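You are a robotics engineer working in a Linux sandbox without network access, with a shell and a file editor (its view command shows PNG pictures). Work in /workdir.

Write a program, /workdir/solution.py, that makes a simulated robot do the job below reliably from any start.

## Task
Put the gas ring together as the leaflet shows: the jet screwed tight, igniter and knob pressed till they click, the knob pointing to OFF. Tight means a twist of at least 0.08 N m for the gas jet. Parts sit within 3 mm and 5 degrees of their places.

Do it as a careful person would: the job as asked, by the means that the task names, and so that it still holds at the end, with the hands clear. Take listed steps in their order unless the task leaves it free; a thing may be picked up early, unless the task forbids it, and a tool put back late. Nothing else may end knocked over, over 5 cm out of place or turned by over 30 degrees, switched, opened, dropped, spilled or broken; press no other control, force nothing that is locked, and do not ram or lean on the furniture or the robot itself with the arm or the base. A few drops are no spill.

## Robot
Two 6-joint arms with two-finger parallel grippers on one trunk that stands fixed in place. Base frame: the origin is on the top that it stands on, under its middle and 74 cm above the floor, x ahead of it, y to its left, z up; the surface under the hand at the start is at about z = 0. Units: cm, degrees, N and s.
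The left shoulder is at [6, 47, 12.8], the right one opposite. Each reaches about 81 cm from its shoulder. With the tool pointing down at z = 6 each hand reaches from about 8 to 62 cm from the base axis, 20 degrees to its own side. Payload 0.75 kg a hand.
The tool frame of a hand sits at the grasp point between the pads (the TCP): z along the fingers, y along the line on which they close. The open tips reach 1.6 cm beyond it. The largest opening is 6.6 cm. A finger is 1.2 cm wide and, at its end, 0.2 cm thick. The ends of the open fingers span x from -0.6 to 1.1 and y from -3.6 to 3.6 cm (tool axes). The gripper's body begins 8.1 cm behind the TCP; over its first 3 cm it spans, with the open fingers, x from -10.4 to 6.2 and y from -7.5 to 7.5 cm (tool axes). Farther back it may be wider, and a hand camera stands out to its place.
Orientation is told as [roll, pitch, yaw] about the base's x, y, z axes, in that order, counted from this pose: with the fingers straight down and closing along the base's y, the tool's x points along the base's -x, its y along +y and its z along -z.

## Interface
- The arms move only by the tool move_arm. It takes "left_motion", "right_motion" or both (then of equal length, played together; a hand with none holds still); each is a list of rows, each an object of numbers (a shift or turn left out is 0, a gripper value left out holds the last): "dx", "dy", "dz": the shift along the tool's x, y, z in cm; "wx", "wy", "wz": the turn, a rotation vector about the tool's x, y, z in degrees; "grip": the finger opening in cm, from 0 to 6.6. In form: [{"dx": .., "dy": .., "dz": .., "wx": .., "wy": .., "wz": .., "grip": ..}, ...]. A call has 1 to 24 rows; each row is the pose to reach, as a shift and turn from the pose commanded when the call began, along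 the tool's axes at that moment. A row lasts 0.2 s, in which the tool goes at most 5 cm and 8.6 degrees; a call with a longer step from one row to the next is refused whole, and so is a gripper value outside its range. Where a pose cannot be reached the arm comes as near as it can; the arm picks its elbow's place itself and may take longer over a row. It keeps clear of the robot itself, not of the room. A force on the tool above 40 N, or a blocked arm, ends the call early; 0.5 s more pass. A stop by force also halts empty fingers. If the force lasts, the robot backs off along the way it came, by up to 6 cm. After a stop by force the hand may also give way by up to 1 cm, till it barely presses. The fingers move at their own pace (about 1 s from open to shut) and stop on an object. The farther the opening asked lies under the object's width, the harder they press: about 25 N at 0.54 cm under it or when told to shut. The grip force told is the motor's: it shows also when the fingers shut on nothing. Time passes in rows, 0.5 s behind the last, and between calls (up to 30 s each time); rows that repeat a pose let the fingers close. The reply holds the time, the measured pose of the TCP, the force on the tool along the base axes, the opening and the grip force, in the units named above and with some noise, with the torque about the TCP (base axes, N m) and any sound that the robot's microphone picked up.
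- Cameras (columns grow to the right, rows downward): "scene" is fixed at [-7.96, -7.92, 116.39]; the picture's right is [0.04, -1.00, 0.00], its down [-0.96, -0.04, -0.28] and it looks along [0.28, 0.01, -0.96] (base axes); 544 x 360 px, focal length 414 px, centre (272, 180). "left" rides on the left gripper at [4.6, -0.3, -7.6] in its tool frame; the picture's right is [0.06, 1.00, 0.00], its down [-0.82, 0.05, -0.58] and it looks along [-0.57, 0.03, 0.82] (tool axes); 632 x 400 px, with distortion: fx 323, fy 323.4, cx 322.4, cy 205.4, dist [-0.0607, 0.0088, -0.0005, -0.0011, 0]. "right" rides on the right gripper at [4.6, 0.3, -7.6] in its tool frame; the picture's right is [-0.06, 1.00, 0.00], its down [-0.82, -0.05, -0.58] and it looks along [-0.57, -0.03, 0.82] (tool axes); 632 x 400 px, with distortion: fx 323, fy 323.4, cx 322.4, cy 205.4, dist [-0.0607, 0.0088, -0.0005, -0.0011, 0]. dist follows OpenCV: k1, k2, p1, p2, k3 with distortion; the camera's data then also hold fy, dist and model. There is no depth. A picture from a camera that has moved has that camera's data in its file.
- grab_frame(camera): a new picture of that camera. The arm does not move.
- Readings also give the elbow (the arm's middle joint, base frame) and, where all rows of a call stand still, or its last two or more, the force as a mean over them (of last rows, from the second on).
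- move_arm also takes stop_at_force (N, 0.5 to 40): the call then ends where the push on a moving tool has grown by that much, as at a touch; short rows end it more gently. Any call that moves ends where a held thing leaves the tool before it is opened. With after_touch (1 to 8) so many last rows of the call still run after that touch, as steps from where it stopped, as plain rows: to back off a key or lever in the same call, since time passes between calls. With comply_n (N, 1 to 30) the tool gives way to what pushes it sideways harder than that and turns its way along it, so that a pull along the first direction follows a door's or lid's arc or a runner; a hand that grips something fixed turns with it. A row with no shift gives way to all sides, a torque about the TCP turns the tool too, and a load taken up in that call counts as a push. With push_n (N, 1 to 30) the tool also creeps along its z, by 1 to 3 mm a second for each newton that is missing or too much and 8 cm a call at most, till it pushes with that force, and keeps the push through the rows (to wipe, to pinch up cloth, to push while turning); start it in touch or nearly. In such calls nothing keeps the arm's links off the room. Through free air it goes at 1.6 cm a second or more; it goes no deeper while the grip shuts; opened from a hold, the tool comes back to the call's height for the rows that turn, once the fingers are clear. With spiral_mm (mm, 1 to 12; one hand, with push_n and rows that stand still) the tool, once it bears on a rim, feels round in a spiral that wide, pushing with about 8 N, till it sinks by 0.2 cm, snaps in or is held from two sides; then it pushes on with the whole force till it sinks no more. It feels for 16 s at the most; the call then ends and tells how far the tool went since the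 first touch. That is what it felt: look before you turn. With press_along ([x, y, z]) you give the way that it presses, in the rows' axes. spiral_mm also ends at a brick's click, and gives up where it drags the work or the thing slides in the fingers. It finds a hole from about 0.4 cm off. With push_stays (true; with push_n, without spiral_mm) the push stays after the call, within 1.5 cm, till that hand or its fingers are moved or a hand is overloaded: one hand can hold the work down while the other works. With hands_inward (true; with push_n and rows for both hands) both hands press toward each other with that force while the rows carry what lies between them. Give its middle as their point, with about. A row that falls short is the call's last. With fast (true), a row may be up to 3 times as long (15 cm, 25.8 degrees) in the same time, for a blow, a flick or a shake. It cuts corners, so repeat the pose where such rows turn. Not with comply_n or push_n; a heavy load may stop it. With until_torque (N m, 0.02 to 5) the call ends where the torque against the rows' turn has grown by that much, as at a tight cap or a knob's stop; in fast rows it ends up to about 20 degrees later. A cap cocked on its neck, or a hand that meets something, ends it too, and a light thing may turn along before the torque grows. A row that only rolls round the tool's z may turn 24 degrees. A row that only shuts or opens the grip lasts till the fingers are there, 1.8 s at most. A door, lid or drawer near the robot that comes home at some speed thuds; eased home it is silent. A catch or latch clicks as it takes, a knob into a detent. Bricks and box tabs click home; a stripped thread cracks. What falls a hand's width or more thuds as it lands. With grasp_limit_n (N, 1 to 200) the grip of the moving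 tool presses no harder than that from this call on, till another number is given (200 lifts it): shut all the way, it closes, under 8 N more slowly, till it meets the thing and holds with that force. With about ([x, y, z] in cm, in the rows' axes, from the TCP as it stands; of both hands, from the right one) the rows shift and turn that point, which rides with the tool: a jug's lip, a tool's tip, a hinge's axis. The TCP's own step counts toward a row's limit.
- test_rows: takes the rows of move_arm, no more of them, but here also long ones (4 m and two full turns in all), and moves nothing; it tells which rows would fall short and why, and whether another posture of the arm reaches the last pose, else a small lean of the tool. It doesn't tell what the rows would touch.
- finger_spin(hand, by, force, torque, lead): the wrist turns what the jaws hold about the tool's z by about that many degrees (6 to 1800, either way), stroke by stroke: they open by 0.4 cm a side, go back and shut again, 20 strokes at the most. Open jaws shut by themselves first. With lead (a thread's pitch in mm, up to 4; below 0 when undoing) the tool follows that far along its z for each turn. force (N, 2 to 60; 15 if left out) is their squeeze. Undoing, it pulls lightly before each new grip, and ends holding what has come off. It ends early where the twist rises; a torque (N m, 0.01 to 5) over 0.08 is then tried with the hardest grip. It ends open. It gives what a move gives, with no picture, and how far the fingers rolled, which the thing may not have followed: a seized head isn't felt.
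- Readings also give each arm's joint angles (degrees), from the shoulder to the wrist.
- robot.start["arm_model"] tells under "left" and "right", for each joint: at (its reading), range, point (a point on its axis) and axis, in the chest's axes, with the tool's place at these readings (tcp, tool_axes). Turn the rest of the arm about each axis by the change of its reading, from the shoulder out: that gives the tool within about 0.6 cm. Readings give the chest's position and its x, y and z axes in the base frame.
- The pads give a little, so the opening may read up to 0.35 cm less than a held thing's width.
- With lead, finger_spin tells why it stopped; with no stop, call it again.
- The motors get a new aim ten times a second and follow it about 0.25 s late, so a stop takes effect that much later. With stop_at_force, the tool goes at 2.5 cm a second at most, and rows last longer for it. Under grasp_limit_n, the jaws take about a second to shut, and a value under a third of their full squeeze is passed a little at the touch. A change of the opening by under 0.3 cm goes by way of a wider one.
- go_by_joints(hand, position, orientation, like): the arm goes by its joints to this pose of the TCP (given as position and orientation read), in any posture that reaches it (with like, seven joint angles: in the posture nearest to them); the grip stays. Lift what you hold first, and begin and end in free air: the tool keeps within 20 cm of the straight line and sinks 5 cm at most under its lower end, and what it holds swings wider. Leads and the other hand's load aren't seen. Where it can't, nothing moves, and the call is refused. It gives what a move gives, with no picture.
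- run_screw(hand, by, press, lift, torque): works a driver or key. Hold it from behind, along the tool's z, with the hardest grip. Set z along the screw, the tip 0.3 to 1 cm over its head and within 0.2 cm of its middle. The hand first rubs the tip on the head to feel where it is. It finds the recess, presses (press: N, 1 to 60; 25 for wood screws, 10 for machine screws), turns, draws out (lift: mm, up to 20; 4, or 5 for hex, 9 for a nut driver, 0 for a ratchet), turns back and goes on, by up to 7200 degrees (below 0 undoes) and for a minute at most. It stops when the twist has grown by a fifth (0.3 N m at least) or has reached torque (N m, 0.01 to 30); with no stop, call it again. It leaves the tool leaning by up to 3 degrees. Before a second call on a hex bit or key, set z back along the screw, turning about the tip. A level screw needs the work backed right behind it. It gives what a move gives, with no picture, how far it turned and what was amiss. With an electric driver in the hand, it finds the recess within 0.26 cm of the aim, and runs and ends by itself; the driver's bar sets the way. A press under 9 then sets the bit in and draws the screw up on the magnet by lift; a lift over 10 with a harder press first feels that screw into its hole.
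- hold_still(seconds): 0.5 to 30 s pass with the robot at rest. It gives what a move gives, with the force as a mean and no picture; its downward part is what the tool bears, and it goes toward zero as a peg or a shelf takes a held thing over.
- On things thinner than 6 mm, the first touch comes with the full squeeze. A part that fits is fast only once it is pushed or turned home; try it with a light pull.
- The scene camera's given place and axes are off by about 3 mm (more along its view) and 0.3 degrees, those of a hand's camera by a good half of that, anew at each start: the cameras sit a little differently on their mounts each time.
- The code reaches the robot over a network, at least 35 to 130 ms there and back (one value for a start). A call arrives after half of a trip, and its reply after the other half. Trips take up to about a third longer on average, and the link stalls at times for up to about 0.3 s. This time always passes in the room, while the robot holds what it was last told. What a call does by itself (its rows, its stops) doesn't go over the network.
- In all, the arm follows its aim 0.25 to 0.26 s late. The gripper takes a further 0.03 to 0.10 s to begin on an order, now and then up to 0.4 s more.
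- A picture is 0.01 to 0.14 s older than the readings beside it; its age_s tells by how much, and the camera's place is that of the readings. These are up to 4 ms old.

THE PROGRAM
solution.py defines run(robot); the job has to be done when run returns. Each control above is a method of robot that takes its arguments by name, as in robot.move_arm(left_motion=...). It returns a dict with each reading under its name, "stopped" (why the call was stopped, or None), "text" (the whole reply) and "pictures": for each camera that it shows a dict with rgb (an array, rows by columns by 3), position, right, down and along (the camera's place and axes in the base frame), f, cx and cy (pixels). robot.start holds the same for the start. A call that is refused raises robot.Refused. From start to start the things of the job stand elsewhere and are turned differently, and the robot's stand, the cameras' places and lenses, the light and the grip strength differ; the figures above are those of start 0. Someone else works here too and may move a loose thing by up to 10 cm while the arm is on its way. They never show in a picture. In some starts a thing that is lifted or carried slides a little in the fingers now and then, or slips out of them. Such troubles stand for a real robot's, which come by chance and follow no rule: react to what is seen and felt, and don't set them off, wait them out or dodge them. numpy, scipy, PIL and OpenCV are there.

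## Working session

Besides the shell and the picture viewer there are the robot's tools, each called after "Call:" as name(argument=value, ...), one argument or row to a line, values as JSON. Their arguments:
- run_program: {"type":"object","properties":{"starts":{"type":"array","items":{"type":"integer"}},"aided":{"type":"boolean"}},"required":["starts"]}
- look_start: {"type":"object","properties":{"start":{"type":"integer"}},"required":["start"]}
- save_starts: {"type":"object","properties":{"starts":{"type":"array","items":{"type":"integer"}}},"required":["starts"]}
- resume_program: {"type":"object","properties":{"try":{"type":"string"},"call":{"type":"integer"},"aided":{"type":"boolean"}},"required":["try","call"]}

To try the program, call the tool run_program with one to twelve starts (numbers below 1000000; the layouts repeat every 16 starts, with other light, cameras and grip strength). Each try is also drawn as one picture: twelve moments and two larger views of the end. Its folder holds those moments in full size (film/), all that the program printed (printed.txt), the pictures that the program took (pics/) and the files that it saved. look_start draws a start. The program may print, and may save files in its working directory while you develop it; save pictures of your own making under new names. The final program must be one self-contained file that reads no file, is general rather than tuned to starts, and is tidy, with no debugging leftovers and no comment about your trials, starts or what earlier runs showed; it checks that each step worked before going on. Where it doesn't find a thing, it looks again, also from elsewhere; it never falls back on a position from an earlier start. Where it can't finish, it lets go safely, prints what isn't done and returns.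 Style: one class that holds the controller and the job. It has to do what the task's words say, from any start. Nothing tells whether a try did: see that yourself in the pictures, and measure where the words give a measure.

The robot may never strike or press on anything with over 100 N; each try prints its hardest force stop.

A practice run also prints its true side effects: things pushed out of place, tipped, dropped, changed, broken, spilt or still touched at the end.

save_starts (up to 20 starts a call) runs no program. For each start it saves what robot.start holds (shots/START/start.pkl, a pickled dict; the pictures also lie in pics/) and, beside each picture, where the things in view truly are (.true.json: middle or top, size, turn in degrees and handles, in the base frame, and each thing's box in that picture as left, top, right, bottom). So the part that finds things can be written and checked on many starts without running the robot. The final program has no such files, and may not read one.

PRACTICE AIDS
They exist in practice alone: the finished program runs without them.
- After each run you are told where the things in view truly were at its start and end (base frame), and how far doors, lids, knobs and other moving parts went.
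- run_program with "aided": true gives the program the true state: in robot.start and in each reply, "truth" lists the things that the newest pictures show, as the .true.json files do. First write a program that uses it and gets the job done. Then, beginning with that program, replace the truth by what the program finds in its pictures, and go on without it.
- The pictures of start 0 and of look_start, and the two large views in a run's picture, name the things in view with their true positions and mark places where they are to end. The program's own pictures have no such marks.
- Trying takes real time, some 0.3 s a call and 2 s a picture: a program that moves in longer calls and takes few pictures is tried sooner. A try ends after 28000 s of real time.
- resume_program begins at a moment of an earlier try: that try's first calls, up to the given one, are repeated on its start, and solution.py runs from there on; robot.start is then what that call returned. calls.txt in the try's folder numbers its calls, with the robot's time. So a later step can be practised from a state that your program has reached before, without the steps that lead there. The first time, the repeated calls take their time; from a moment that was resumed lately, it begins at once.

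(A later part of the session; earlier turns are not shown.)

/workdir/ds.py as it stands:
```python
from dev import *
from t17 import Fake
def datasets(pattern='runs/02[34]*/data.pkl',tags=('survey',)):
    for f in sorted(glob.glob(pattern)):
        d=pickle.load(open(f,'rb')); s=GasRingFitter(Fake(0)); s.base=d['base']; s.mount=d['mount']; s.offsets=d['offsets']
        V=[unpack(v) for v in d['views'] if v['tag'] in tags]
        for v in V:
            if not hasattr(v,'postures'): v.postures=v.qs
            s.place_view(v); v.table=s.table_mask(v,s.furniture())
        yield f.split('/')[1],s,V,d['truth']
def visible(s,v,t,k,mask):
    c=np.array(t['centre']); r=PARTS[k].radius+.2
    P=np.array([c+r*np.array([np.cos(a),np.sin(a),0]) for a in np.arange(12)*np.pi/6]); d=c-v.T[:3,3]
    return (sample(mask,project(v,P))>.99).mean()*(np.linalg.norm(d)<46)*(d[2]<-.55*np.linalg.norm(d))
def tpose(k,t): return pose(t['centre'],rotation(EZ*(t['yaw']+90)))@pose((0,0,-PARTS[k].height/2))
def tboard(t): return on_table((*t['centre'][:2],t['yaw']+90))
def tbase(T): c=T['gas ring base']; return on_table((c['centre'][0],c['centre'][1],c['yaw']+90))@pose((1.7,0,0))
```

View /workdir/v/a.png

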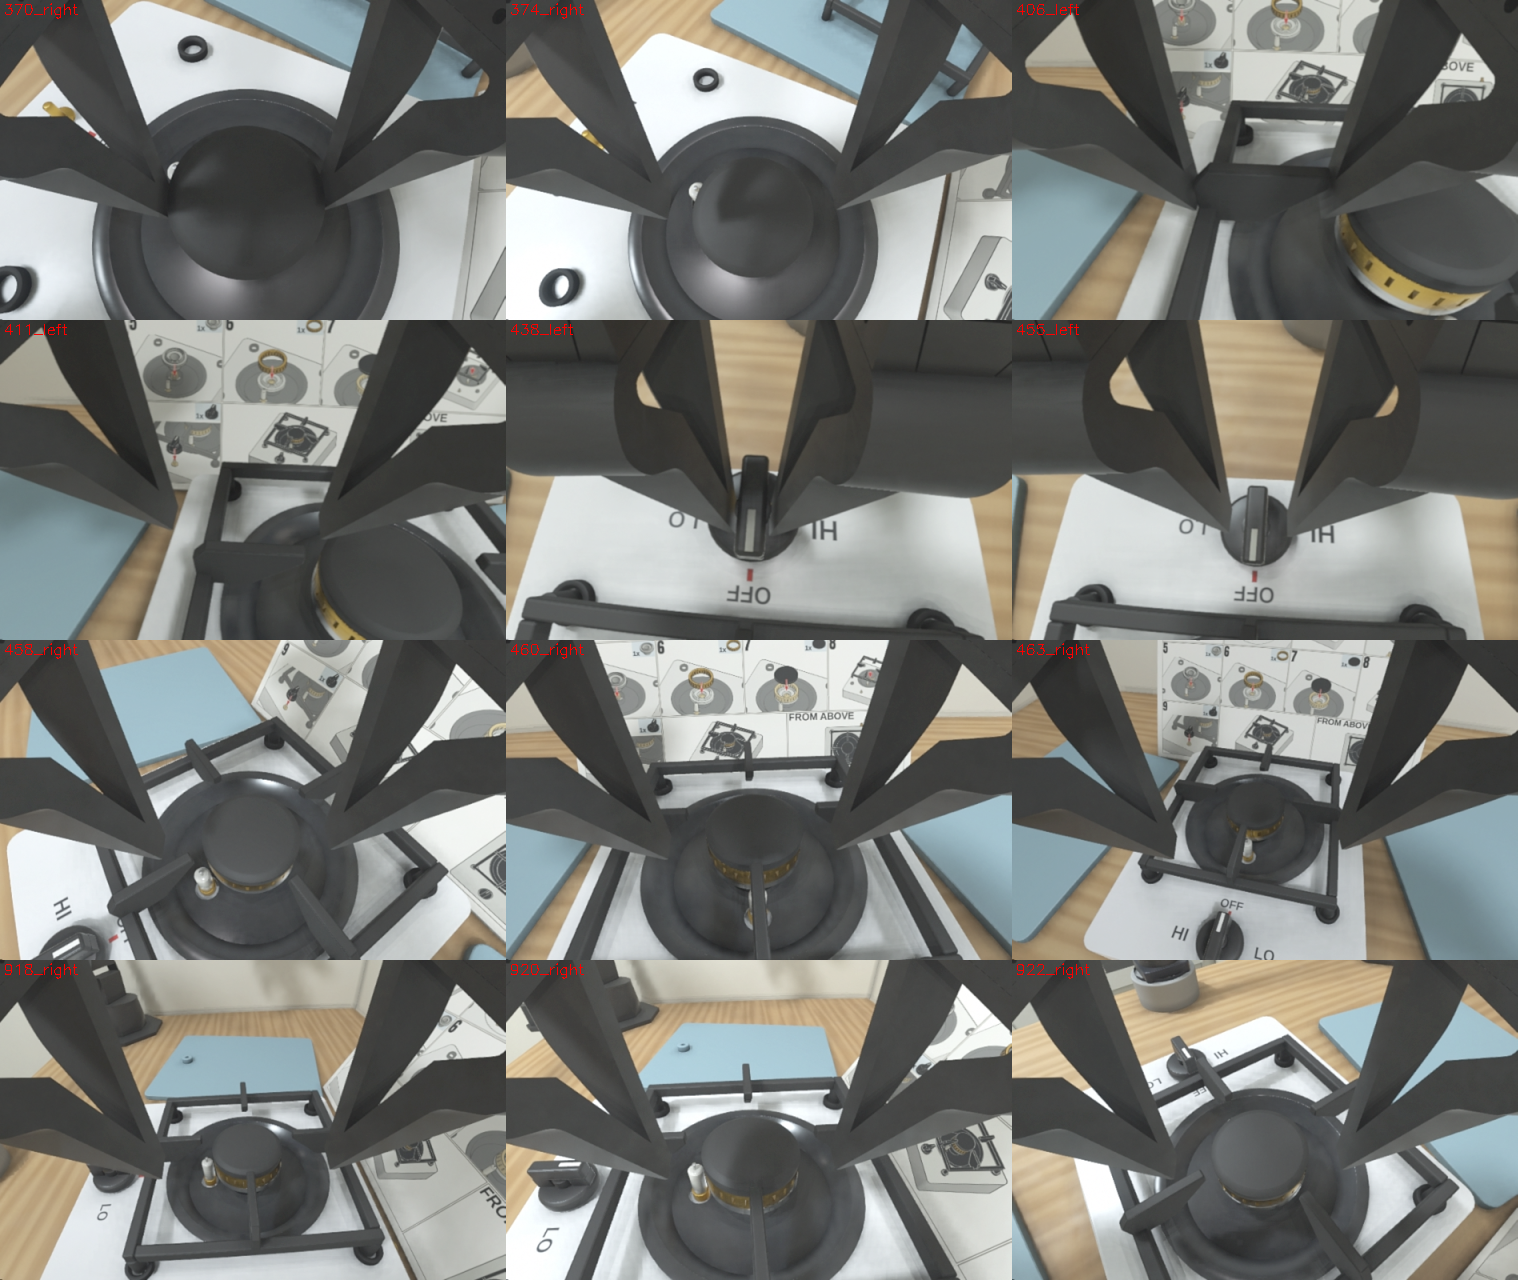

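```bash
cd /workdir && cat exp.py | head -150; cat rv.py | head -60; cat summ.sh
```

```text
import sys; sys.path.insert(0,'/workdir')
from dev import *
import copy,traceback
def f2(v): return '['+' '.join('%.2f'%x for x in np.ravel(v))+']'
class X(GasRingFitter):
    KEEP='offsets mount command command_known pushed lenses busy base wall boards places load fitted handled clicked ncall truth barred'.split()
    def __init__(s,robot):
        s.f=open('log.txt','w'); s.views=[]; s.truth={}; s.tag=''; s.ncall=0; s.t0=time.time(); s.upd(robot.start); super().__init__(robot)
    LIMIT=2700; TROUBLES=14; ntrouble=0
    def guard(s):
        if time.time()-s.t0>s.LIMIT or s.ntrouble>s.TROUBLES or os.path.exists('/workdir/STOP'): raise SystemError('dev guard')
    def log(s,*a): print(*a,file=s.f,flush=True)
    def upd(s,r):
        for t in r.get('truth') or []: s.truth[t['name']+('L' if t['name']=='blue board' and t['centre'][1]>5 else '')]=t
    def note(s,r):
        s.ncall+=1; s.upd(r); s.guard()
        ex=[l[:230] for l in r['text'].split('\n') if not l.startswith(('left_','right_','right j','left j','chest','time','stops so','hardest','truth'))]
        if ex and 'torque grew' not in str(ex): s.log('    #%d t=%.1f'%(s.ncall,r['time_s']),ex)
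        return super().note(r)
    def grab(s,camera):
        s.ncall+=1; r=s.robot.grab_frame(camera=camera); s.upd(r); s.inview=[t['name'] for t in r.get('truth') or []]; return make_view(r['pictures'][camera])
    def look(s,h):
        v=super().look(h); v.tag=s.tag; v.call=s.ncall; v.truth=copy.deepcopy(s.truth); v.inview=s.inview
        v.state=pickle.dumps(dict(base=s.base,places=s.places,fitted=s.fitted,boards=s.boards,load={k:l and (l.name,l.in_tool,l.hold.pad,l.hold.width) for k,l in s.load.items()}))
        s.views.append(pack(v)); s.last=v; return v
    def save(s):
        for v in s.views: v['tool']=forward(v['hand'],v['angles']+s.offsets[v['hand']]); v['T']=v['tool']@s.mount[v['hand']]
        pickle.dump(dict(views=s.views,base=s.base,truth=s.truth,offsets=s.offsets,mount=s.mount),open('data.pkl','wb'))
    def true_base(s):
        c=s.truth['gas ring base']; return on_table((c['centre'][0],c['centre'][1],c['yaw']+90))@pose((1.7,0,0))
    def check(s,label):
        pickle.dump({k:getattr(s,k) for k in s.KEEP},open(f'state_{s.ncall}.pkl','wb')); s.log('CHECKPOINT',s.ncall,label,'t=%.0f real=%.0f'%(s.reply['time_s'],time.time()-s.t0))
    def restore(s,path):
        vars(s).update(pickle.load(open('/workdir/runs/'+path,'rb'))); s.upd(s.robot.start)
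    def err(s,k,T):
        t=s.truth.get(k)
        if not t or T is None: return ''
        return 'err%s T%.0f/%s'%(f2(apply(T,PARTS[k].middle)-t['centre']),tilt_of(T),t['tilt'])+('' if PARTS[k].round else ' y%.0f'%wrap(heading(T[:2,0])-t['yaw']-90,90 if k==SUPPORT else 360))
    def rel(s,k):
        if k not in s.truth or 'gas ring base' not in s.truth: return ''
        t=s.truth[k]; c=s.truth['gas ring base']
        return 'TRUE %s y%s t%s'%(f2(apply(inverse(s.true_base()),t['centre'])-PARTS[k].middle-PARTS[k].seat),t['yaw']-c['yaw'],t['tilt'])
    def off(s,k,T=None):
        o=inverse(s.seat(k))@(s.places[k] if T is None else T); return 'SEEN %s y%.1f t%.1f'%(f2(apply(o,PARTS[k].middle)-PARTS[k].middle),heading(o[:2,0]),tilt_of(o))
    def st(s,h): return '#%d F%s w%.2f'%(s.ncall,f2(s.force(h)),s.width(h))
    # wrappers
    def attempt(s,step,*a):
        s.trouble0=s.trouble; s.trouble=None; r=super().attempt(step,*a)
        if s.trouble: s.ntrouble+=1; s.log('!! TROUBLE in',step.__name__,'#%d'%s.ncall,s.trouble[:200])
        s.trouble=s.trouble or s.trouble0; return r
    def base_in_scene(s):
        T=super().base_in_scene(); s.log('scene base',T is not None and f2(T[:2,3]),'#%d'%s.ncall); return T
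    def base_from_above(s,h):
        s.tag='lookout'; T=super().base_from_above(h); s.log('hand base',T is not None and f2(T[:2,3]),'#%d'%s.ncall); return T
    def steer(s,h,goal,point,*a):
        n=s.ncall; q=s.joints(h); r=super().steer(h,goal,point,*a)
        if s.laden(h) or not r and len(a)<3: s.log('     steer',r,s.ncall-n,f2(difference(s.tool(h)@pose(point),goal@pose(point))),'dq',f2(s.joints(h)-q))
        return r
    def calibrate(s):
        s.tag='calib'; super().calibrate()
        s.log('calib',f2(difference(s.base,s.true_base())) if s.truth else f2(s.base[:2,3]),f2(s.offsets['left']),f2(s.offsets['right']))
    def survey(s):
        s.tag='survey'; super().survey(); s.log('survey: wall-base %.1f boards %d'%(s.wall-s.base[1,3],len(s.boards)),'missing',[k for k in PARTS if k not in s.places])
        for k,T in s.places.items(): s.log('   ',k,f2(T[:3,3]),s.err(k,T))
    START=int(re.search(r'start(\d+)',os.getcwd()+'start0').group(1)); HOOK=json.load(open('/workdir/hooks.json')).get(str(START),'')
    def assemble(s,k):
        if s.HOOK.startswith('only') and k not in s.HOOK: s.fitted.add(k); return True
        s.check(k); r=super().assemble(k)
        if s.HOOK=='pop '+k: s.HOOK=''; s.log('HOOK unclick igniter'); s.clicked.discard(IGNITER); s.fitted.discard(IGNITER)
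        return r
    def still_in_place(s,k): return s.HOOK.startswith('only') or super().still_in_place(k)
    def set_grip(s,h,o,**k):
        w=super().set_grip(h,o,**k)
        if o==0:
            s.shutw=w; s.shutT=s.tool(h)
            if s.HOOK.startswith('only') and 'knob' in s.tag: s.look(h); s.log('  shut w%.2f'%w,s.st(h))
        return w
    def relax(s,h,*a):
        known=s.command_known[h]; T=s.tool(h); F=s.force(h); super().relax(h,*a)
        if s.load[h] and (not known or a and a[0]): s.log('  RELAX',known,a,f2(difference(s.tool(h),T)),'F',f2(F),'->',s.st(h))
    def release(s,h):
        k=s.load[h].name; T=s.tool(h); super().release(h); d=difference(s.tool(h),T); s.log('  released',k,f2(d),'y%.2f'%(d[:3]@T[:3,1]))
    def locate(s,k):
        s.tag='locate '+k; super().locate(k); s.log('located',k,'#%d'%s.ncall,f2(s.places[k][:3,3]),s.err(k,s.places[k]))
    def examine(s,k,g,views):
        T=super().examine(k,g,views)
        if T is None: s.log('  examine failed',k,'#%d'%s.ncall,len(views),f2(g[:3,3]),s.err(k,g))
        return T
    def tell_ends(s,T):
        s.tag='ends gas jet'; R=super().tell_ends(T); s.log('  tell_ends',f2(T[:3,2]),f2(R[:3,2]),'#%d'%s.ncall); return R
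    def search(s,k,*a):
        n=s.ncall; T=super().search(k,*a); s.log('  search',k,'#%d-%d'%(n,s.ncall),T is not None and f2(T[:3,3]),s.err(k,T)); return T
    def refine(s,k,*a,**kw):
        s.fit=super().refine(k,*a,**kw); return s.fit
    def approach(s,k,plan,*a):
        s.tag='approach '+k; s.log('approach',k,plan.hand,'tilt',plan.tilt,'cost %.1f'%plan.cost,'pad',plan.hold.pad[[0,2]],'goal',f2(plan.goal[:3,3]),'T%.0f'%tilt_of(plan.goal),'real=%.0f'%(time.time()-s.t0))
        try: super().approach(k,plan,*a)
        finally: s.log('  down q%.2f'%s.fit.quality,s.err(k,s.places[k]),'miss',f2(difference(s.tool(plan.hand),s.places[k]@plan.tool)),s.st(plan.hand))
    def measure_load(s,h,v):
        l=s.load[h]; old=l.in_tool; s.tag='held '+l.name
        try: s.fit=super().measure_load(h,v); return s.fit
        finally: s.log('  load q%.2f s%.2f'%(s.fit.quality,s.fit.share),f2(difference(l.in_tool@pose(PARTS[l.name].middle),old@pose(PARTS[l.name].middle))),s.err(l.name,v.tool@l.in_tool),s.st(h))
    def measure_base(s,v):
        old=s.base; T=super().measure_base(v); s.log('     base',T is not None and f2(difference(T,old))); return T
    def see_both(s,h):
        seen=super().see_both(h); l=s.load[h]; s.log('     ',s.off(l.name,s.base@inverse(seen)@s.tool(h)@l.in_tool),s.rel(l.name)); return seen
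    def line_up(s,h,ob):
        g=super().line_up(h,ob); l=s.load[h]; s.log('  lined up',f2(difference(s.tool(h)@l.in_tool,g@l.in_tool)),s.st(h)); return g
    def lower(s,h,g):
        r=super().lower(h,g); l=s.load[h]; s.log('  lowered %.2f'%r,f2(difference(s.tool(h)@l.in_tool,g@l.in_tool)),s.st(h),s.rel(l.name))
        return max(r,0.7) if s.HOOK=='spiral' and l.name in (BOWL,BODY,CROWN,COVER,SUPPORT) else r
    def feel_for_seat(s,h,f):
        T=s.tool(h); super().feel_for_seat(h,f); s.log('  SPIRAL',f2(difference(s.tool(h),T)),s.st(h),s.rel(s.load[h].name))
    def press_home(s,h,ob):
        r=super().press_home(h,ob); s.log('  press_home',r,s.st(h)); return r
    def shut_on(s,h,g):
        r=super().shut_on(h,g); s.gf=s.reply[h+'_grip_force']
        if not r: s.log('  shut_on failed at %.2f'%s.shutw,s.st(h))
        return r
    def twist_jet(s,h,*a,**k):
        r=super().twist_jet(h,*a,**k); s.log('  twist',a,'%.0f'%r[0],r[1],f2(apply(s.tool(h),SPINNING.pad)-apply(s.seat(JET),SPINNING.point)),'drift',f2(difference(s.tool(h),s.shutT)[:3]),'#%d'%s.ncall,'g%.0f'%s.gf,s.rel(JET)[15:]); return r
    def inspect(s,k,views):
        try: return super().inspect(k,views)
        finally: s.log('INSPECT',k,'#%d q%.2f'%(s.ncall,s.fit.quality),s.off(k),s.rel(k),s.in_place(k))
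def dev_run(robot,state=None,upto=None):
    s=X(robot)
    try:
        if state:
            s.restore(state); s.get_ready=lambda: True
            asm=s.assemble; s.assemble=lambda k: k in s.fitted or asm(k)
        if upto:
            asm2=s.assemble; s.assemble=lambda k: list(PARTS).index(k)<=list(PARTS).index(upto) and asm2(k)
        s.run()
    except Exception: s.log(traceback.format_exc()); print(traceback.format_exc()[-600:])
    finally:
        import resource; s.log('END t=%.0f real=%.0f calls %d cpu=%.0f mem=%.0f'%(s.reply['time_s'],time.time()-s.t0,s.ncall,time.process_time(),resource.getrusage(0).ru_maxrss/1e3),len(s.fitted)); s.save()
from dev import *
from t17 import Fake
from ds import tpose,tbase
_D={}
def data(run):
    if run not in _D: _D[run]=pickle.load(open(glob.glob(f'/workdir/runs/{run}/data.pkl')[0],'rb'))
    return _D[run]
def at(run,call):
    """controller and view as they were at that call"""
    d=data(run); p=next(v for v in d['views'] if v['call']==call); s=GasRingFitter(Fake(0)); s.mount=d['mount']; s.offsets=d['offsets']
    v=unpack(p); st=pickle.loads(v.state); s.base=st['base']; s.places=st['places']; s.fitted=st['fitted']; s.boards=st['boards']
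    s.load={h:l and Record(name=l[0],in_tool=l[1],hold=Record(pad=l[2],width=l[3])) for h,l in st['load'].items()}
    s.joints=lambda h: v.postures[h]
    for k in s.fitted:
        if k in s.places: s.places[k]=s.levelled(k)
    return s,v
def things(s,v):
    out=[(BASE,s.base)]+[(PARTS[k].solids,T) for k,T in s.places.items() if s.over_base(T)]
    l=s.load[v.hand]
    return out+([(PARTS[l.name].solids,v.tool@l.in_tool)] if l else [])
def raw(v,gamma=.7): return (255*(v.rgb[...,::-1]/255)**gamma).astype(np.uint8)
def sheet(ims,out,cols=2):
    while len(ims)%cols: ims.append(np.zeros_like(ims[0]))
    cv2.imwrite(out,np.vstack([np.hstack(ims[i:i+cols]) for i in range(0,len(ims),cols)]))
for d in /workdir/runs/$1_*; do echo "== $(basename $d) $(date -r $d/solution.py +%T) $(date -r $d/log.txt +%T)"; grep -h "TROUBLE\|^END\|^survey\|search\|tell_ends\|failed\|press_home False\|Error\|INSPECT.*False" $d/log.txt | cut -c1-140; grep -h "CHECKPOINT" $d/log.txt | awk '{printf "%s:%s ",$2,$(NF-1)}'; echo; grep -h "twist" $d/log.txt | awk '{printf "%s%s ",$4,substr($5,1,1); g=$NF} END{print g}'; done
```

```bash
cd /workdir && cat src/d_vision.py; sed -n 1,170p src/c_models.py
```

```text
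# ---------------------------------------------------------------- matching edges

EDGE_NOISE = 0.8


def tones(rgb):
    """Log brightness, yellowness and redness."""
    r, g, b = np.moveaxis(np.log(rgb + 6), -1, 0)
    return (r + g + b) / 3, g - b, r - g


def ramp(value, low, high):
    return np.clip((value - low) / (high - low), 0, 1)


def edge_profiles(view, uv, edges, reach):
    """Strength of a fitting edge at whole-pixel steps (-reach .. reach) along the normal of each edge point."""
    steps = np.arange(-reach - 2, reach + 3.0)
    line = uv[:, None] + edges.normals[:, None] * steps[:, None]
    across = 0.8 * edges.normals[:, None, ::-1] * [1, -1]
    rgb = (sample(view.rgb, line - across) + sample(view.rgb, line) + sample(view.rgb, line + across)) / 3
    free = sample(view.free, line) > 0.99
    strength = np.linalg.norm(rgb[:, 3:-1] - rgb[:, 1:-3], axis=2)
    light, yellow, red = (tone[:, :-4] - tone[:, 4:] for tone in tones(rgb))
    gate = np.ones_like(strength)
    for colour, change in (("black", -2.5 * light), ("brass", 3 * yellow), ("red", 3 * red), ("blue", -2 * (yellow + red))):
        sign = ((edges.behind == colour).astype(float) - (edges.ahead == colour))[:, None]
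        gate = np.where(sign != 0, ramp(sign * change, 0.1, 0.7), gate)
    faint = edges.open & (edges.behind == "black") & (edges.ahead == "black")
    gain = np.where(faint, 7, 3) / (rgb.mean((1, 2)) + 40)
    return strength, gate * (free[:, :-4] & free[:, 4:]) * np.tanh(gain[:, None] * strength)


def find_edges(view, uv, edges, reach):
    """For each edge point the offset of the best edge along its normal, and how clear that edge is (0 to 1)."""
    strength, score = edge_profiles(view, uv, edges, reach + 1)
    before, here, after = strength[:, :-2], strength[:, 1:-1], strength[:, 2:]
    steps = np.arange(-reach, reach + 1.0)
    score = score[:, 1:-1] * ((here >= before) & (here > after))
    best = np.argmax(score * np.exp(-0.7 * (steps / reach) ** 2), 1)
    rows = np.arange(len(uv))
    a, b, c = before[rows, best], here[rows, best], after[rows, best]
    return steps[best] + np.clip(0.5 * (a - c) / np.minimum(a - 2 * b + c, -1e-6), -0.5, 0.5), score[rows, best]


def trust(edges):
    """Outlines between two colours count fully, creases within one colour little."""
    return np.where(edges.behind != edges.ahead, 1.0, np.where(edges.open, 0.35, 0.15))


def fit_edges(sights, start, prior, reaches=(8, 5, 3, 2), spacing=4.0):
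    """Fits parameters to the pictures. Each sight is (view, solids, parameters -> pose in the camera, hiders);
    prior(parameters) gives further residuals in standard deviations.
    Returns the parameters, their covariance, and for each sight the share and count of its outline that is matched."""
    x = np.array(start, float)
    for reach in reaches:
        found = []
        for view, solids, place, hiders in sights:
            edges = visible_edges(solids, view, place(x), spacing, hiders)
            uv = to_pixels(view, apply(place(x), edges.points))
            offset, score = find_edges(view, uv, edges, reach)
            found.append(Record(view=view, place=place, edges=edges, score=score, aim=uv + offset[:, None] * edges.normals))

        def misses(p):
            return [np.sum((to_pixels(f.view, apply(f.place(p), f.edges.points)) - f.aim) * f.edges.normals, 1) for f in found]

        weight = np.concatenate([f.score * trust(f.edges) for f in found]) / EDGE_NOISE ** 2
        for scale in (0.5 * reach, 0.3 * reach, 0.22 * reach):
            now, extra = np.concatenate(misses(x)), prior(x)
            slope = np.array([np.r_[np.concatenate(misses(x + d)) - now, prior(x + d) - extra] for d in 1e-3 * np.eye(len(x))]).T / 1e-3
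            w = np.r_[weight * (2.0 / reach) / (1 + (now / scale) ** 2) ** 2, np.ones(len(extra))]
            information = slope.T @ (slope * w[:, None]) + 1e-6 * np.eye(len(x))
            x = x - np.linalg.solve(information, slope.T @ (w * np.r_[now, extra]))
    shares = []
    for f, miss in zip(found, misses(x)):
        outline = trust(f.edges) == 1
        matched = outline & (np.abs(miss) < 1.0) & (f.score > 0.12)
        weight = trust(f.edges)
        quality = weight @ (np.exp(-miss ** 2) * ramp(f.score, 0.05, 0.35)) / (weight.sum() + 4)
        shares.append(Record(share=matched.sum() / max(outline.sum(), 1), count=int(matched.sum()), quality=quality))
    return x, np.linalg.inv(information), shares


def tone_slopes(view, blur):
    if blur not in view.slopes:
        tone = np.dstack(tones(cv2.GaussianBlur(view.rgb, (0, 0), blur))).astype(np.float32)
        clear = cv2.erode(view.free, np.ones((2 * int(1.5 * blur + 1) + 1,) * 2, np.uint8))[..., None]
        view.slopes[blur] = [cv2.Sobel(tone, cv2.CV_32F, *way, scale=blur / 3.2) * clear for way in ((1, 0), (0, 1))]
    return view.slopes[blur]


def search_shift(view, solids, in_camera, radius, step=2.0, hiders=(), spacing=7.0):
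    """Slides a thing's outline over the picture. Returns its score (0 to 1) and its pose at the best place."""
    edges = visible_edges(solids, view, in_camera, spacing, hiders)
    use = trust(edges) > 0.2
    if use.sum() < 6:
        return 0.0, in_camera
    grid = np.arange(-int(radius / step), int(radius / step) + 1) * step
    shifts = np.array([(u, v) for u in grid for v in grid if np.hypot(u, v) <= radius + 1e-6])
    where = to_pixels(view, apply(in_camera, edges.points[use]))[:, None] + shifts
    along_u, along_v = (sample(slope, where) for slope in tone_slopes(view, 0.6 * step))
    normals = edges.normals[use]
    rise = along_u * normals[:, 0, None, None] + along_v * normals[:, 1, None, None]
    response = np.sqrt(rise ** 2 @ np.array([1.0, 6.0, 6.0]))
    for colour, change in (("black", 0.6 * rise[..., 0]), ("brass", -0.8 * rise[..., 1]), ("red", -rise[..., 2])):
        sign = ((edges.behind[use] == colour).astype(float) - (edges.ahead[use] == colour))[:, None]
        response = np.where(sign != 0, np.maximum(sign * change, 0), response)
    china = (edges.behind[use] == "china").astype(float) - (edges.ahead[use] == "china")
    response *= np.where(china[:, None] * rise[..., 0] > 0, 0.3, 1.0)
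    weight = trust(edges)[use]
    scores = weight @ np.tanh(3.5 * response) / weight.sum()
    best = int(np.argmax(scores))
    middle = np.median(where[:, len(shifts) // 2], 0)
    a, b = camera_rays(view, [middle, middle + shifts[best]])
    return float(scores[best]), pose(axes=swing(a, b)) @ in_camera


# ---------------------------------------------------------------- shapes of the hand and of the parts (cm)

CAMERA_MOUNT = {"left": pose((4.67, -0.27, -7.62), rotation((-28.12, -26.45, 83.61))),
                "right": pose((4.65, 0.27, -7.60), rotation((-26.90, -28.55, 90.18)))}


def finger_solids(width, knuckles=False):
    solids = []
    for side in (1, -1):
        c = np.array([(0.85, -0.01, 1.6), (-0.146, -0.01, 1.6), (0.85, 0.15, 1.6), (-0.146, 0.15, 1.6),
                      (-3.106, 0.82, -6.5), (1.946, 2.684, -4.0), (-3.1, 2.7, -6.5), (1.9, 0.6, -4.0)])
        c = (c + (0, width / 2, 0)) * (1, side, 1)
        solids.append(block("black", c, [c[[0, 1]], c[[0, 2]], (c[1], (c[1] + 3 * c[4]) / 4), (c[2], (2 * c[2] + 3 * c[5]) / 5)]))
        if knuckles:
            corners = [(x, side * (width / 2 + y), z) for x, z, inner in ((2.5, -4.3, 0.4), (3.3, -5.4, 0.4), (3.3, -7.5, 0.6),
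                                                                           (-3.1, -6.4, 0.81), (-3.1, -7.5, 0.9), (1.5, -3.6, 0.55))
                       for y in (inner, 4.2)]
            solids.append(block("black", corners, []))
    return solids


# The base's frame: on the table under the middle of the well, x away from the knob.
DECK, WELL_FLOOR, STUB_TOP, SOCKET_TOP = 6.0, 4.57, 6.28, 5.36
SOCKET_X, SPINDLE_X, FOOT = -3.69, -12.5, 8.2
BASE_OUTLINE = rectangle(-15.5, 10.5, -11.5, 11.5)


def base_solids():
    def arc(x, y, start):
        return [(x + 1.12 * np.cos(a), y + 1.12 * np.sin(a)) for a in np.radians(start + np.arange(0, 91, 30))]

    back, front = arc(9.29, -10.33, 270) + arc(9.29, 10.33, 0), arc(-14.36, 10.33, 90) + arc(-14.36, -10.33, 180)
    mark = rectangle(-10.41, -9.86, -0.12, 0.12)
    decks = (back + [(7.2, 11.45), (7.2, -11.45)], front + [(-7.2, 11.45), (-7.2, -11.45)],
             rectangle(-7.2, 7.2, 7.2, 11.45), rectangle(-7.2, 7.2, -11.45, -7.2))
    return [
        block("white", upright(back + front, 0, WELL_FLOOR), loop(back + front, DECK)),
        lathe("white", [(7.09, WELL_FLOOR), (10.2, WELL_FLOOR), (10.2, DECK), (7.08, DECK)], rims=[0, 3], outlined=False),
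        *(block("white", upright(deck, WELL_FLOOR, DECK), []) for deck in decks),
        lathe("steel", [(0, WELL_FLOOR), (1.09, WELL_FLOOR), (1.09, 5.47), (0, 5.47)]),
        lathe("brass", [(0, 5.47), (0.37, 5.47), (0.37, 6.2), (0.29, STUB_TOP), (0, STUB_TOP)]),
        lathe("brass", [(0.38, WELL_FLOOR), (0.585, WELL_FLOOR), (0.585, SOCKET_TOP), (0.38, SOCKET_TOP)], (SOCKET_X, 0), [0, 1, 2]),
        lathe("brass", [(0, DECK), (0.81, DECK), (0.81, 6.06), (0.295, 6.06), (0.295, 7.44), (0.175, 7.56), (0, 7.56)],
              (SPINDLE_X, 0), [1, 2, 4, 5]),
        block("red", upright(mark, DECK, DECK + 0.002), loop(mark, DECK + 0.002)),
        *(lathe("black", [(0.626, DECK), (0.993, DECK), (0.993, 6.5), (0.626, 6.5)], (x, y))
          for x in (FOOT, -FOOT) for y in (FOOT, -FOOT))]


BASE = base_solids()


def support_solids():
    fin = [(8.57, 1.92), (8.57, 3.8), (8.0, 4.48), (3.8, 4.48), (3.8, 4.0), (6.2, 1.92)]
    solids = []
    for T in (turned(EZ, quarter) for quarter in (0, 90, 180, 270)):
        solids += [prism("black", rectangle(7.8, 8.58, -8.58, 8.58), 1.76, 2.53, T),
                   prism("black", fin, -0.28, 0.28, T @ turned(EX, 90)),
                   lathe("black", [(0, 0), (0.52, 0), (0.52, 1.76), (0, 1.76)], apply(T, (FOOT, FOOT, 0))[:2], [1])]
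    return solids


def spot(colour, radius, z, at=(0, 0)):
    return lathe(colour, [(0, z), (radius, z), (radius, z + 0.002), (0, z + 0.002)], at, [2])


def knob_solids():
    wall = [(1.77, 0.365), (1.65, 0.485), (-1.65, 0.485), (-1.77, 0.365), (-1.77, -0.365), (-1.65, -0.485), (1.65, -0.485), (1.77, -0.365)]
    top, pointer = rectangle(-1.65, 1.65, -0.365, 0.365), rectangle(0.295, 1.645, -0.134, 0.134)
    return [lathe("black", [(0, 0), (1.894, 0), (1.894, 0.435), (1.76, 0.66), (0, 0.66)], rims=[1, 2]),
            lathe("black", [(0, 0.66), (0.7, 0.66), (0.7, 1.55), (0, 1.55)], rims=[], outlined=False),
            block("black", upright(wall, 0.66, 2.22) + upright(top, 2.22, 2.4),
                  loop(wall, 2.22) + loop(top, 2.4) + [((*corner, 0.66), (*corner, 2.22)) for corner in wall]),
            block("white", upright(pointer, 2.4, 2.402), loop(pointer, 2.402))]


JET_BARREL = 1.22
SHAPES = {
    "gas jet": [lathe("brass", [(0, 0), (0.83, 0), (0.83, JET_BARREL), (0.62, JET_BARREL), (0.3, 1.66), (0, 1.66)], rims=[1, 2, 4]),
                lathe("black", [(0, -0.002), (0.42, -0.002), (0.42, 0), (0, 0)], rims=[1])],
    "drip bowl": [lathe("black", [(1.7, 0), (5.85, 0), (6.9, 1.5), (7.59, 1.5), (7.59, 1.63), (6.74, 1.63), (5.71, 0.13),
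                                  (1.9, 0.13), (1.9, 1.6), (1.7, 1.6)], rims=[3, 4, 5, 6, 8]),
                  spot("hole", 0.8, 0.13, (SOCKET_X, 0))],
    "igniter": [lathe("china", [(0, 0.7), (0.49, 0.7), (0.49, 2.75), (0.39, 2.85), (0, 2.85)], rims=[1, 2]),
                lathe("steel", [(0, 0), (0.31, 0), (0.31, 0.7), (0, 0.7)], rims=[1]),
                lathe("steel", [(0, 2.85), (0.105, 2.85), (0.105, 3.36), (0, 3.36)], rims=[2])],
    "burner body": [lathe("steel", [(1.16, 0), (1.6, 0), (1.6, 2.21), (3.0, 2.21), (3.0, 2.79), (2.3, 2.79), (2.3, 3.2),
                                    (2.02, 3.38), (2.02, 2.79), (1.16, 2.79)])],
    "flame crown": [lathe("brass", [(2.425, 0), (3.0, 0), (3.0, 1.22), (2.425, 1.22)])],
    "burner cover": [lathe("black", [(0, 0), (2.3, 0), (2.3, 0.65), (2.985, 0.65), (2.985, 1.17), (2.7, 1.4), (0, 1.4)], rims=[1, 3, 4])],
    "pan support": support_solids(),
    "control knob": knob_solids()}


def hold(point, width, opening, yaws=range(0, 360, 15), tilts=range(-70, 71, 5), pad=(0.35, 1.05), cost=0.0):
    """A way to grip a part: the point of it between the pads, its width there, how far the fingers open, the tool's turns
    and tilts on the part, and the tool's x and z at that point. tools are the tool's poses in the part's frame."""
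    angles, pad = list(itertools.product(yaws, tilts)), np.array([pad[0], 0, pad[1]])
    tools = np.array([pose(point, rotation(yaw * EZ) @ rotation(tilt * EY) @ TOOL_DOWN) @ pose(-pad) for yaw, tilt in angles])
    return Record(point=point, width=width, opening=opening, angles=angles, tools=tools, pad=pad, cost=cost)


ANY_TURN, ANY_TILT = range(0, 360, 15), range(-175, 181, 5)
SPINNING = hold((0, 0, 0.8), 1.66, 3.4, tilts=(0,), pad=(0, 1.05))
# In the leaflet's order. seat: the part's place in the base's frame; turns: the turns about its axis that it may have there;
# entry: how far above its seat the part first meets something; home: how far above its rest it surely has gone in.
PARTS = {
    "gas jet": Record(seat=(0, 0, 5.62), turns=ANY_TURN, entry=0.7, home=0.15,
                      holds=[SPINNING, hold((0, 0, 0.8), 1.66, 3.4, tilts=ANY_TILT, cost=0.7),
                             hold((0, 0, 0.7), 1.66, 3.4, tilts=ANY_TILT, pad=(0.35, 1.25), cost=1.2)]),
    "drip bowl": Record(seat=(0, 0, WELL_FLOOR), turns=(0,), entry=1.45, home=0.5, holds=[hold((0, 0, 1.15), 4.0, 5.6)]),
    "igniter": Record(seat=(SOCKET_X, 0, SOCKET_TOP - 0.7), turns=ANY_TURN, entry=0.7, home=0.25,
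                      holds=[hold((0, 0, 2.2), 1.0, 2.8), hold((0, 0, 2.1), 1.0, 2.8, pad=(0.35, 1.42), cost=0.5)]),
    "burner body": Record(seat=(0, 0, WELL_FLOOR), turns=ANY_TURN, entry=1.6, home=0.6, holds=[hold((0, 0, 2.7), 6.0, 6.6)]),
    "flame crown": Record(seat=(0, 0, 7.43), turns=ANY_TURN, entry=0.6, home=0.33, holds=[hold((0, 0, 0.9), 6.0, 6.6)]),
    "burner cover": Record(seat=(0, 0, 8.05), turns=ANY_TURN, entry=0.65, home=0.4, holds=[hold((0, 0, 1.1), 5.97, 6.6)]),
    "pan support": Record(seat=(0, 0, DECK + 0.12), turns=(0, 90, 180, 270), entry=0.4, home=0.2,
                          holds=[hold(apply(turned(EZ, a), (6.2, 0, 3.55)), 4.77, 6.2, (a + 90, a + 270), range(-15, 16, 5))
                                 for a in (0, 90, 180, 270)]),
    "control knob": Record(seat=(SPINDLE_X, 0, 6.2), turns=(0,), entry=1.35, home=0.25,
                           holds=[hold((0, 0, 1.4), 1.4, 3.2, (0, 180), range(-30, 31, 5)),
                                  hold((0, 0, 1.55), 1.4, 3.2, (0, 180), (-50, -45, -40, -35, 35, 40, 45, 50), cost=1.0)])}


def skin(solids, spacing):
    """Points all over the solids of revolution, and along the edges of the blocks."""
    def along(a, b):
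        return np.linspace(a, b, int(np.linalg.norm(b - a) / spacing) + 2)

    points = []
    for solid in solids:
        if solid.faces is not None:
            points += [along(a, b) for a, b in solid.lines]
            continue
        for r, z in np.vstack([along(a, b)[1:] for a, b in zip(solid.profile, np.roll(solid.profile, -1, 0))]):
            points.append(solid.at + circle(r, z, int(2 * np.pi * r / spacing) + 1))
    return np.vstack(points)


JET, BOWL, IGNITER, BODY, CROWN, COVER, SUPPORT, KNOB = PARTS
for _name, _part in PARTS.items():
    _part.solids = SHAPES[_name]
    _part.height = max(solid.high[2] for solid in _part.solids)
    _part.radius = max(solid.high[0] for solid in _part.solids)
    _part.middle = _part.height / 2 * EZ
    _part.round = len(_part.turns) > 4
    _part.skin = skin(_part.solids, 0.08 + 0.04 * _part.radius)
    _part.spheres = np.insert(skin(_part.solids, 0.5 + 0.2 * _part.radius), 3, 0.1, axis=1)

# The tilts at which each part can rest.
RESTS = {"gas jet": (0, 90, 143, 180), "drip bowl": (0,), "igniter": (0, 90), "burner body": (0, 57, 180), "flame crown": (0,),
         "burner cover": (0,), "pan support": (0,), "control knob": (0,)}
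# The tilts at which a fallen part may be set down on its way back to upright, the best first.
DETOURS = {JET: (0, 20, 90), IGNITER: (0, 90), BODY: (0, 57)}
# Further grips that serve only to take a part to a better place.
DETOUR_HOLDS = {IGNITER: [hold((0, 0, 1.8), 1.0, 2.8, tilts=range(-125, 126, 5), pad=(0.35, 1.25)),
                          hold((0, 0, 1.8), 1.0, 2.0, tilts=range(-120, 121, 10), pad=(0.35, 1.4), cost=2.0)],
                KNOB: [hold((0, 0, 1.6), 3.46, 5.2, (90, 270), range(-30, 31, 5), cost=2.0)]}
# How far above its seat a part rests before it is screwed or pressed home.
LOOSE = {JET: 0.38, IGNITER: 0.1, KNOB: 0.1}
CLICKING = (IGNITER, KNOB)
# The wrist's stroke and the length of the jet's thread in degrees, and the twist (N m) that a tight jet withstands.
STROKE, THREAD, TIGHT = 288, 1080, 0.09
# The part that guides another into its seat.
GUIDES = {BODY: BOWL, CROWN: BODY, COVER: CROWN}
# What tells how a part is turned: pairs of points on its mark and beside it.
MARKS = {BOWL: (circle(0.62, 0.13) + (SOCKET_X, 0, 0), circle(0.98, 0.13) + (SOCKET_X, 0, 0)),
         KNOB: ([(x, 0, 2.4) for x in (0.6, 0.9, 1.2, 1.5)], [(-x, 0, 2.4) for x in (0.6, 0.9, 1.2, 1.5)])}
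```

```bash
cd /workdir && awk '{print $1,$2,$4}' runs/056_start1022/calls.txt | awk '{s=substr($3,1,2); if (s=="gr") printf "G%s ", $1; else printf "%.1f ", $2-p; p=$2}' | fold -w 220; echo;  ls runs/056_start1022/pics/*.png | xargs -n1 basename | sed 's/.png//; s/_left/l/; s/_right/r/' | tr '\n' ' '
```

```text
0.9 3.3 0.8 1.6 G5 3.8 G7 2.0 G9 2.3 G11 4.6 G13 3.9 2.8 G16 2.1 G18 2.0 G20 4.5 G22 3.6 G24 3.6 1.3 G27 1.1 2.0 G30 2.1 G32 2.5 2.2 G35 2.3 1.3 G38 1.3 3.6 G41 2.8 G43 3.5 G45 4.8 2.8 G48 2.1 G50 2.5 1.0 G53 1.1 2.1 G56
 2.1 3.0 G59 3.1 2.2 G62 5.4 G64 5.5 5.0 2.2 G68 3.1 G70 5.6 5.3 3.0 G74 2.9 G76 2.9 1.4 G79 33.3 G81 3.0 G83 4.4 G85 1.3 0.8 G88 1.7 0.9 0.7 0.8 1.2 1.1 G95 4.6 G97 1.1 0.8 G100 1.6 1.2 4.2 G104 1.7 1.3 0.8 G108 3.9 2.8
 G111 1.3 0.8 G114 1.5 0.8 2.1 0.7 0.8 0.7 0.8 1.2 5.7 1.0 3.2 0.8 0.8 0.9 5.4 1.0 3.1 0.8 0.8 0.9 7.6 1.0 3.1 0.8 0.8 0.7 0.8 1.2 4.3 0.9 0.8 2.4 0.7 0.8 0.8 0.7 1.0 1.0 0.9 0.8 0.8 0.7 1.0 1.0 0.9 0.8 0.8 0.7 1.0 1.1 1
.0 0.7 0.8 0.8 0.7 0.8 1.0 0.9 1.0 1.4 G175 4.7 G177 2.3 G179 5.3 G181 1.3 G183 1.6 0.8 1.6 1.2 G188 5.8 2.2 G191 1.9 0.8 G194 1.5 0.8 0.7 0.8 0.8 0.7 0.8 0.8 1.2 0.9 1.0 0.8 G207 1.5 0.9 1.4 G211 1.6 G213 2.4 G215 3.2 G
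217 3.7 G219 5.3 G221 1.3 G223 1.7 1.1 1.2 G227 2.8 G229 1.6 G231 1.6 1.2 1.0 0.8 0.7 1.0 1.3 G239 2.2 G241 1.8 G243 4.0 G245 1.4 0.8 G248 1.6 1.5 1.1 G252 5.9 G254 2.5 G256 2.3 0.8 0.9 0.8 0.8 0.8 0.7 1.0 1.2 0.9 1.0 1.
0 0.9 G270 2.2 1.0 1.3 G274 2.9 G276 3.8 G278 4.3 G280 1.4 0.7 0.8 G284 1.5 1.4 1.2 G288 5.0 G290 1.9 1.0 0.8 G294 1.4 0.7 1.2 1.0 G299 1.6 1.0 1.3 G303 4.1 G305 1.8 G307 2.8 G309 1.2 0.7 G312 1.4 0.9 0.8 0.7 1.7 1.2 G31
9 3.7 G321 1.7 0.8 G324 1.1 0.7 0.8 0.8 0.8 0.7 1.0 0.7 1.2 1.0 G335 1.6 1.3 1.4 G339 3.0 1.4 G342 1.8 G344 4.3 G346 1.5 0.8 G349 1.5 0.8 0.8 0.8 1.7 1.2 G356 4.9 G358 1.2 1.1 1.2 0.7 G363 0.9 1.3 1.1 0.8 0.9 G369 0.9 1.
2 1.3 0.8 0.7 0.8 0.8 0.7 1.2 1.0 9.0 G381 2.2 1.4 0.8 G385 5.1 G387 5.0 G389 6.9 G391 1.3 0.8 G394 1.4 0.8 0.8 0.7 1.2 1.2 G401 6.1 2.2 G404 1.1 0.8 0.8 0.8 0.8 0.7 1.0 0.8 G413 0.9 0.8 1.2 5.3 0.9 1.4 0.8 G421 2.1 G423
 4.8 G425 1.3 G427 4.9 G429 6.0 4.2 
000l 000r 000_scene 006_scene 008l 011l 013l 016l 020r 022r 024r 027r 029r 033r 036l 039l 042r 046l 050r 052r 055r 059l 061l 065r 068l 072r 076l 079l 085r 087r 093r 095r 099l 102l 104l 106l 110l 117l 120l 123l 127l 132l 135r 139r 205r 208r 210r 212r 214r 219r 223r 226r 239r 244r 246r 248r 250r 252r 255r 257r 261r 263r 265r 273r 276r 278r 280r 283r 287r 289r 292r 306r 310r 312r 315r 317r 321r 325r 327r 331r 337r 341r 343r 345r 347r 350r 358r 360r 363r 374r 378r 381l 384l 386l 389l 396l 398l 403l 410l 422l 426l 429l 431l 433l 436l 443l 446l 456l 464l 466l 468l 470l 472l 
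```

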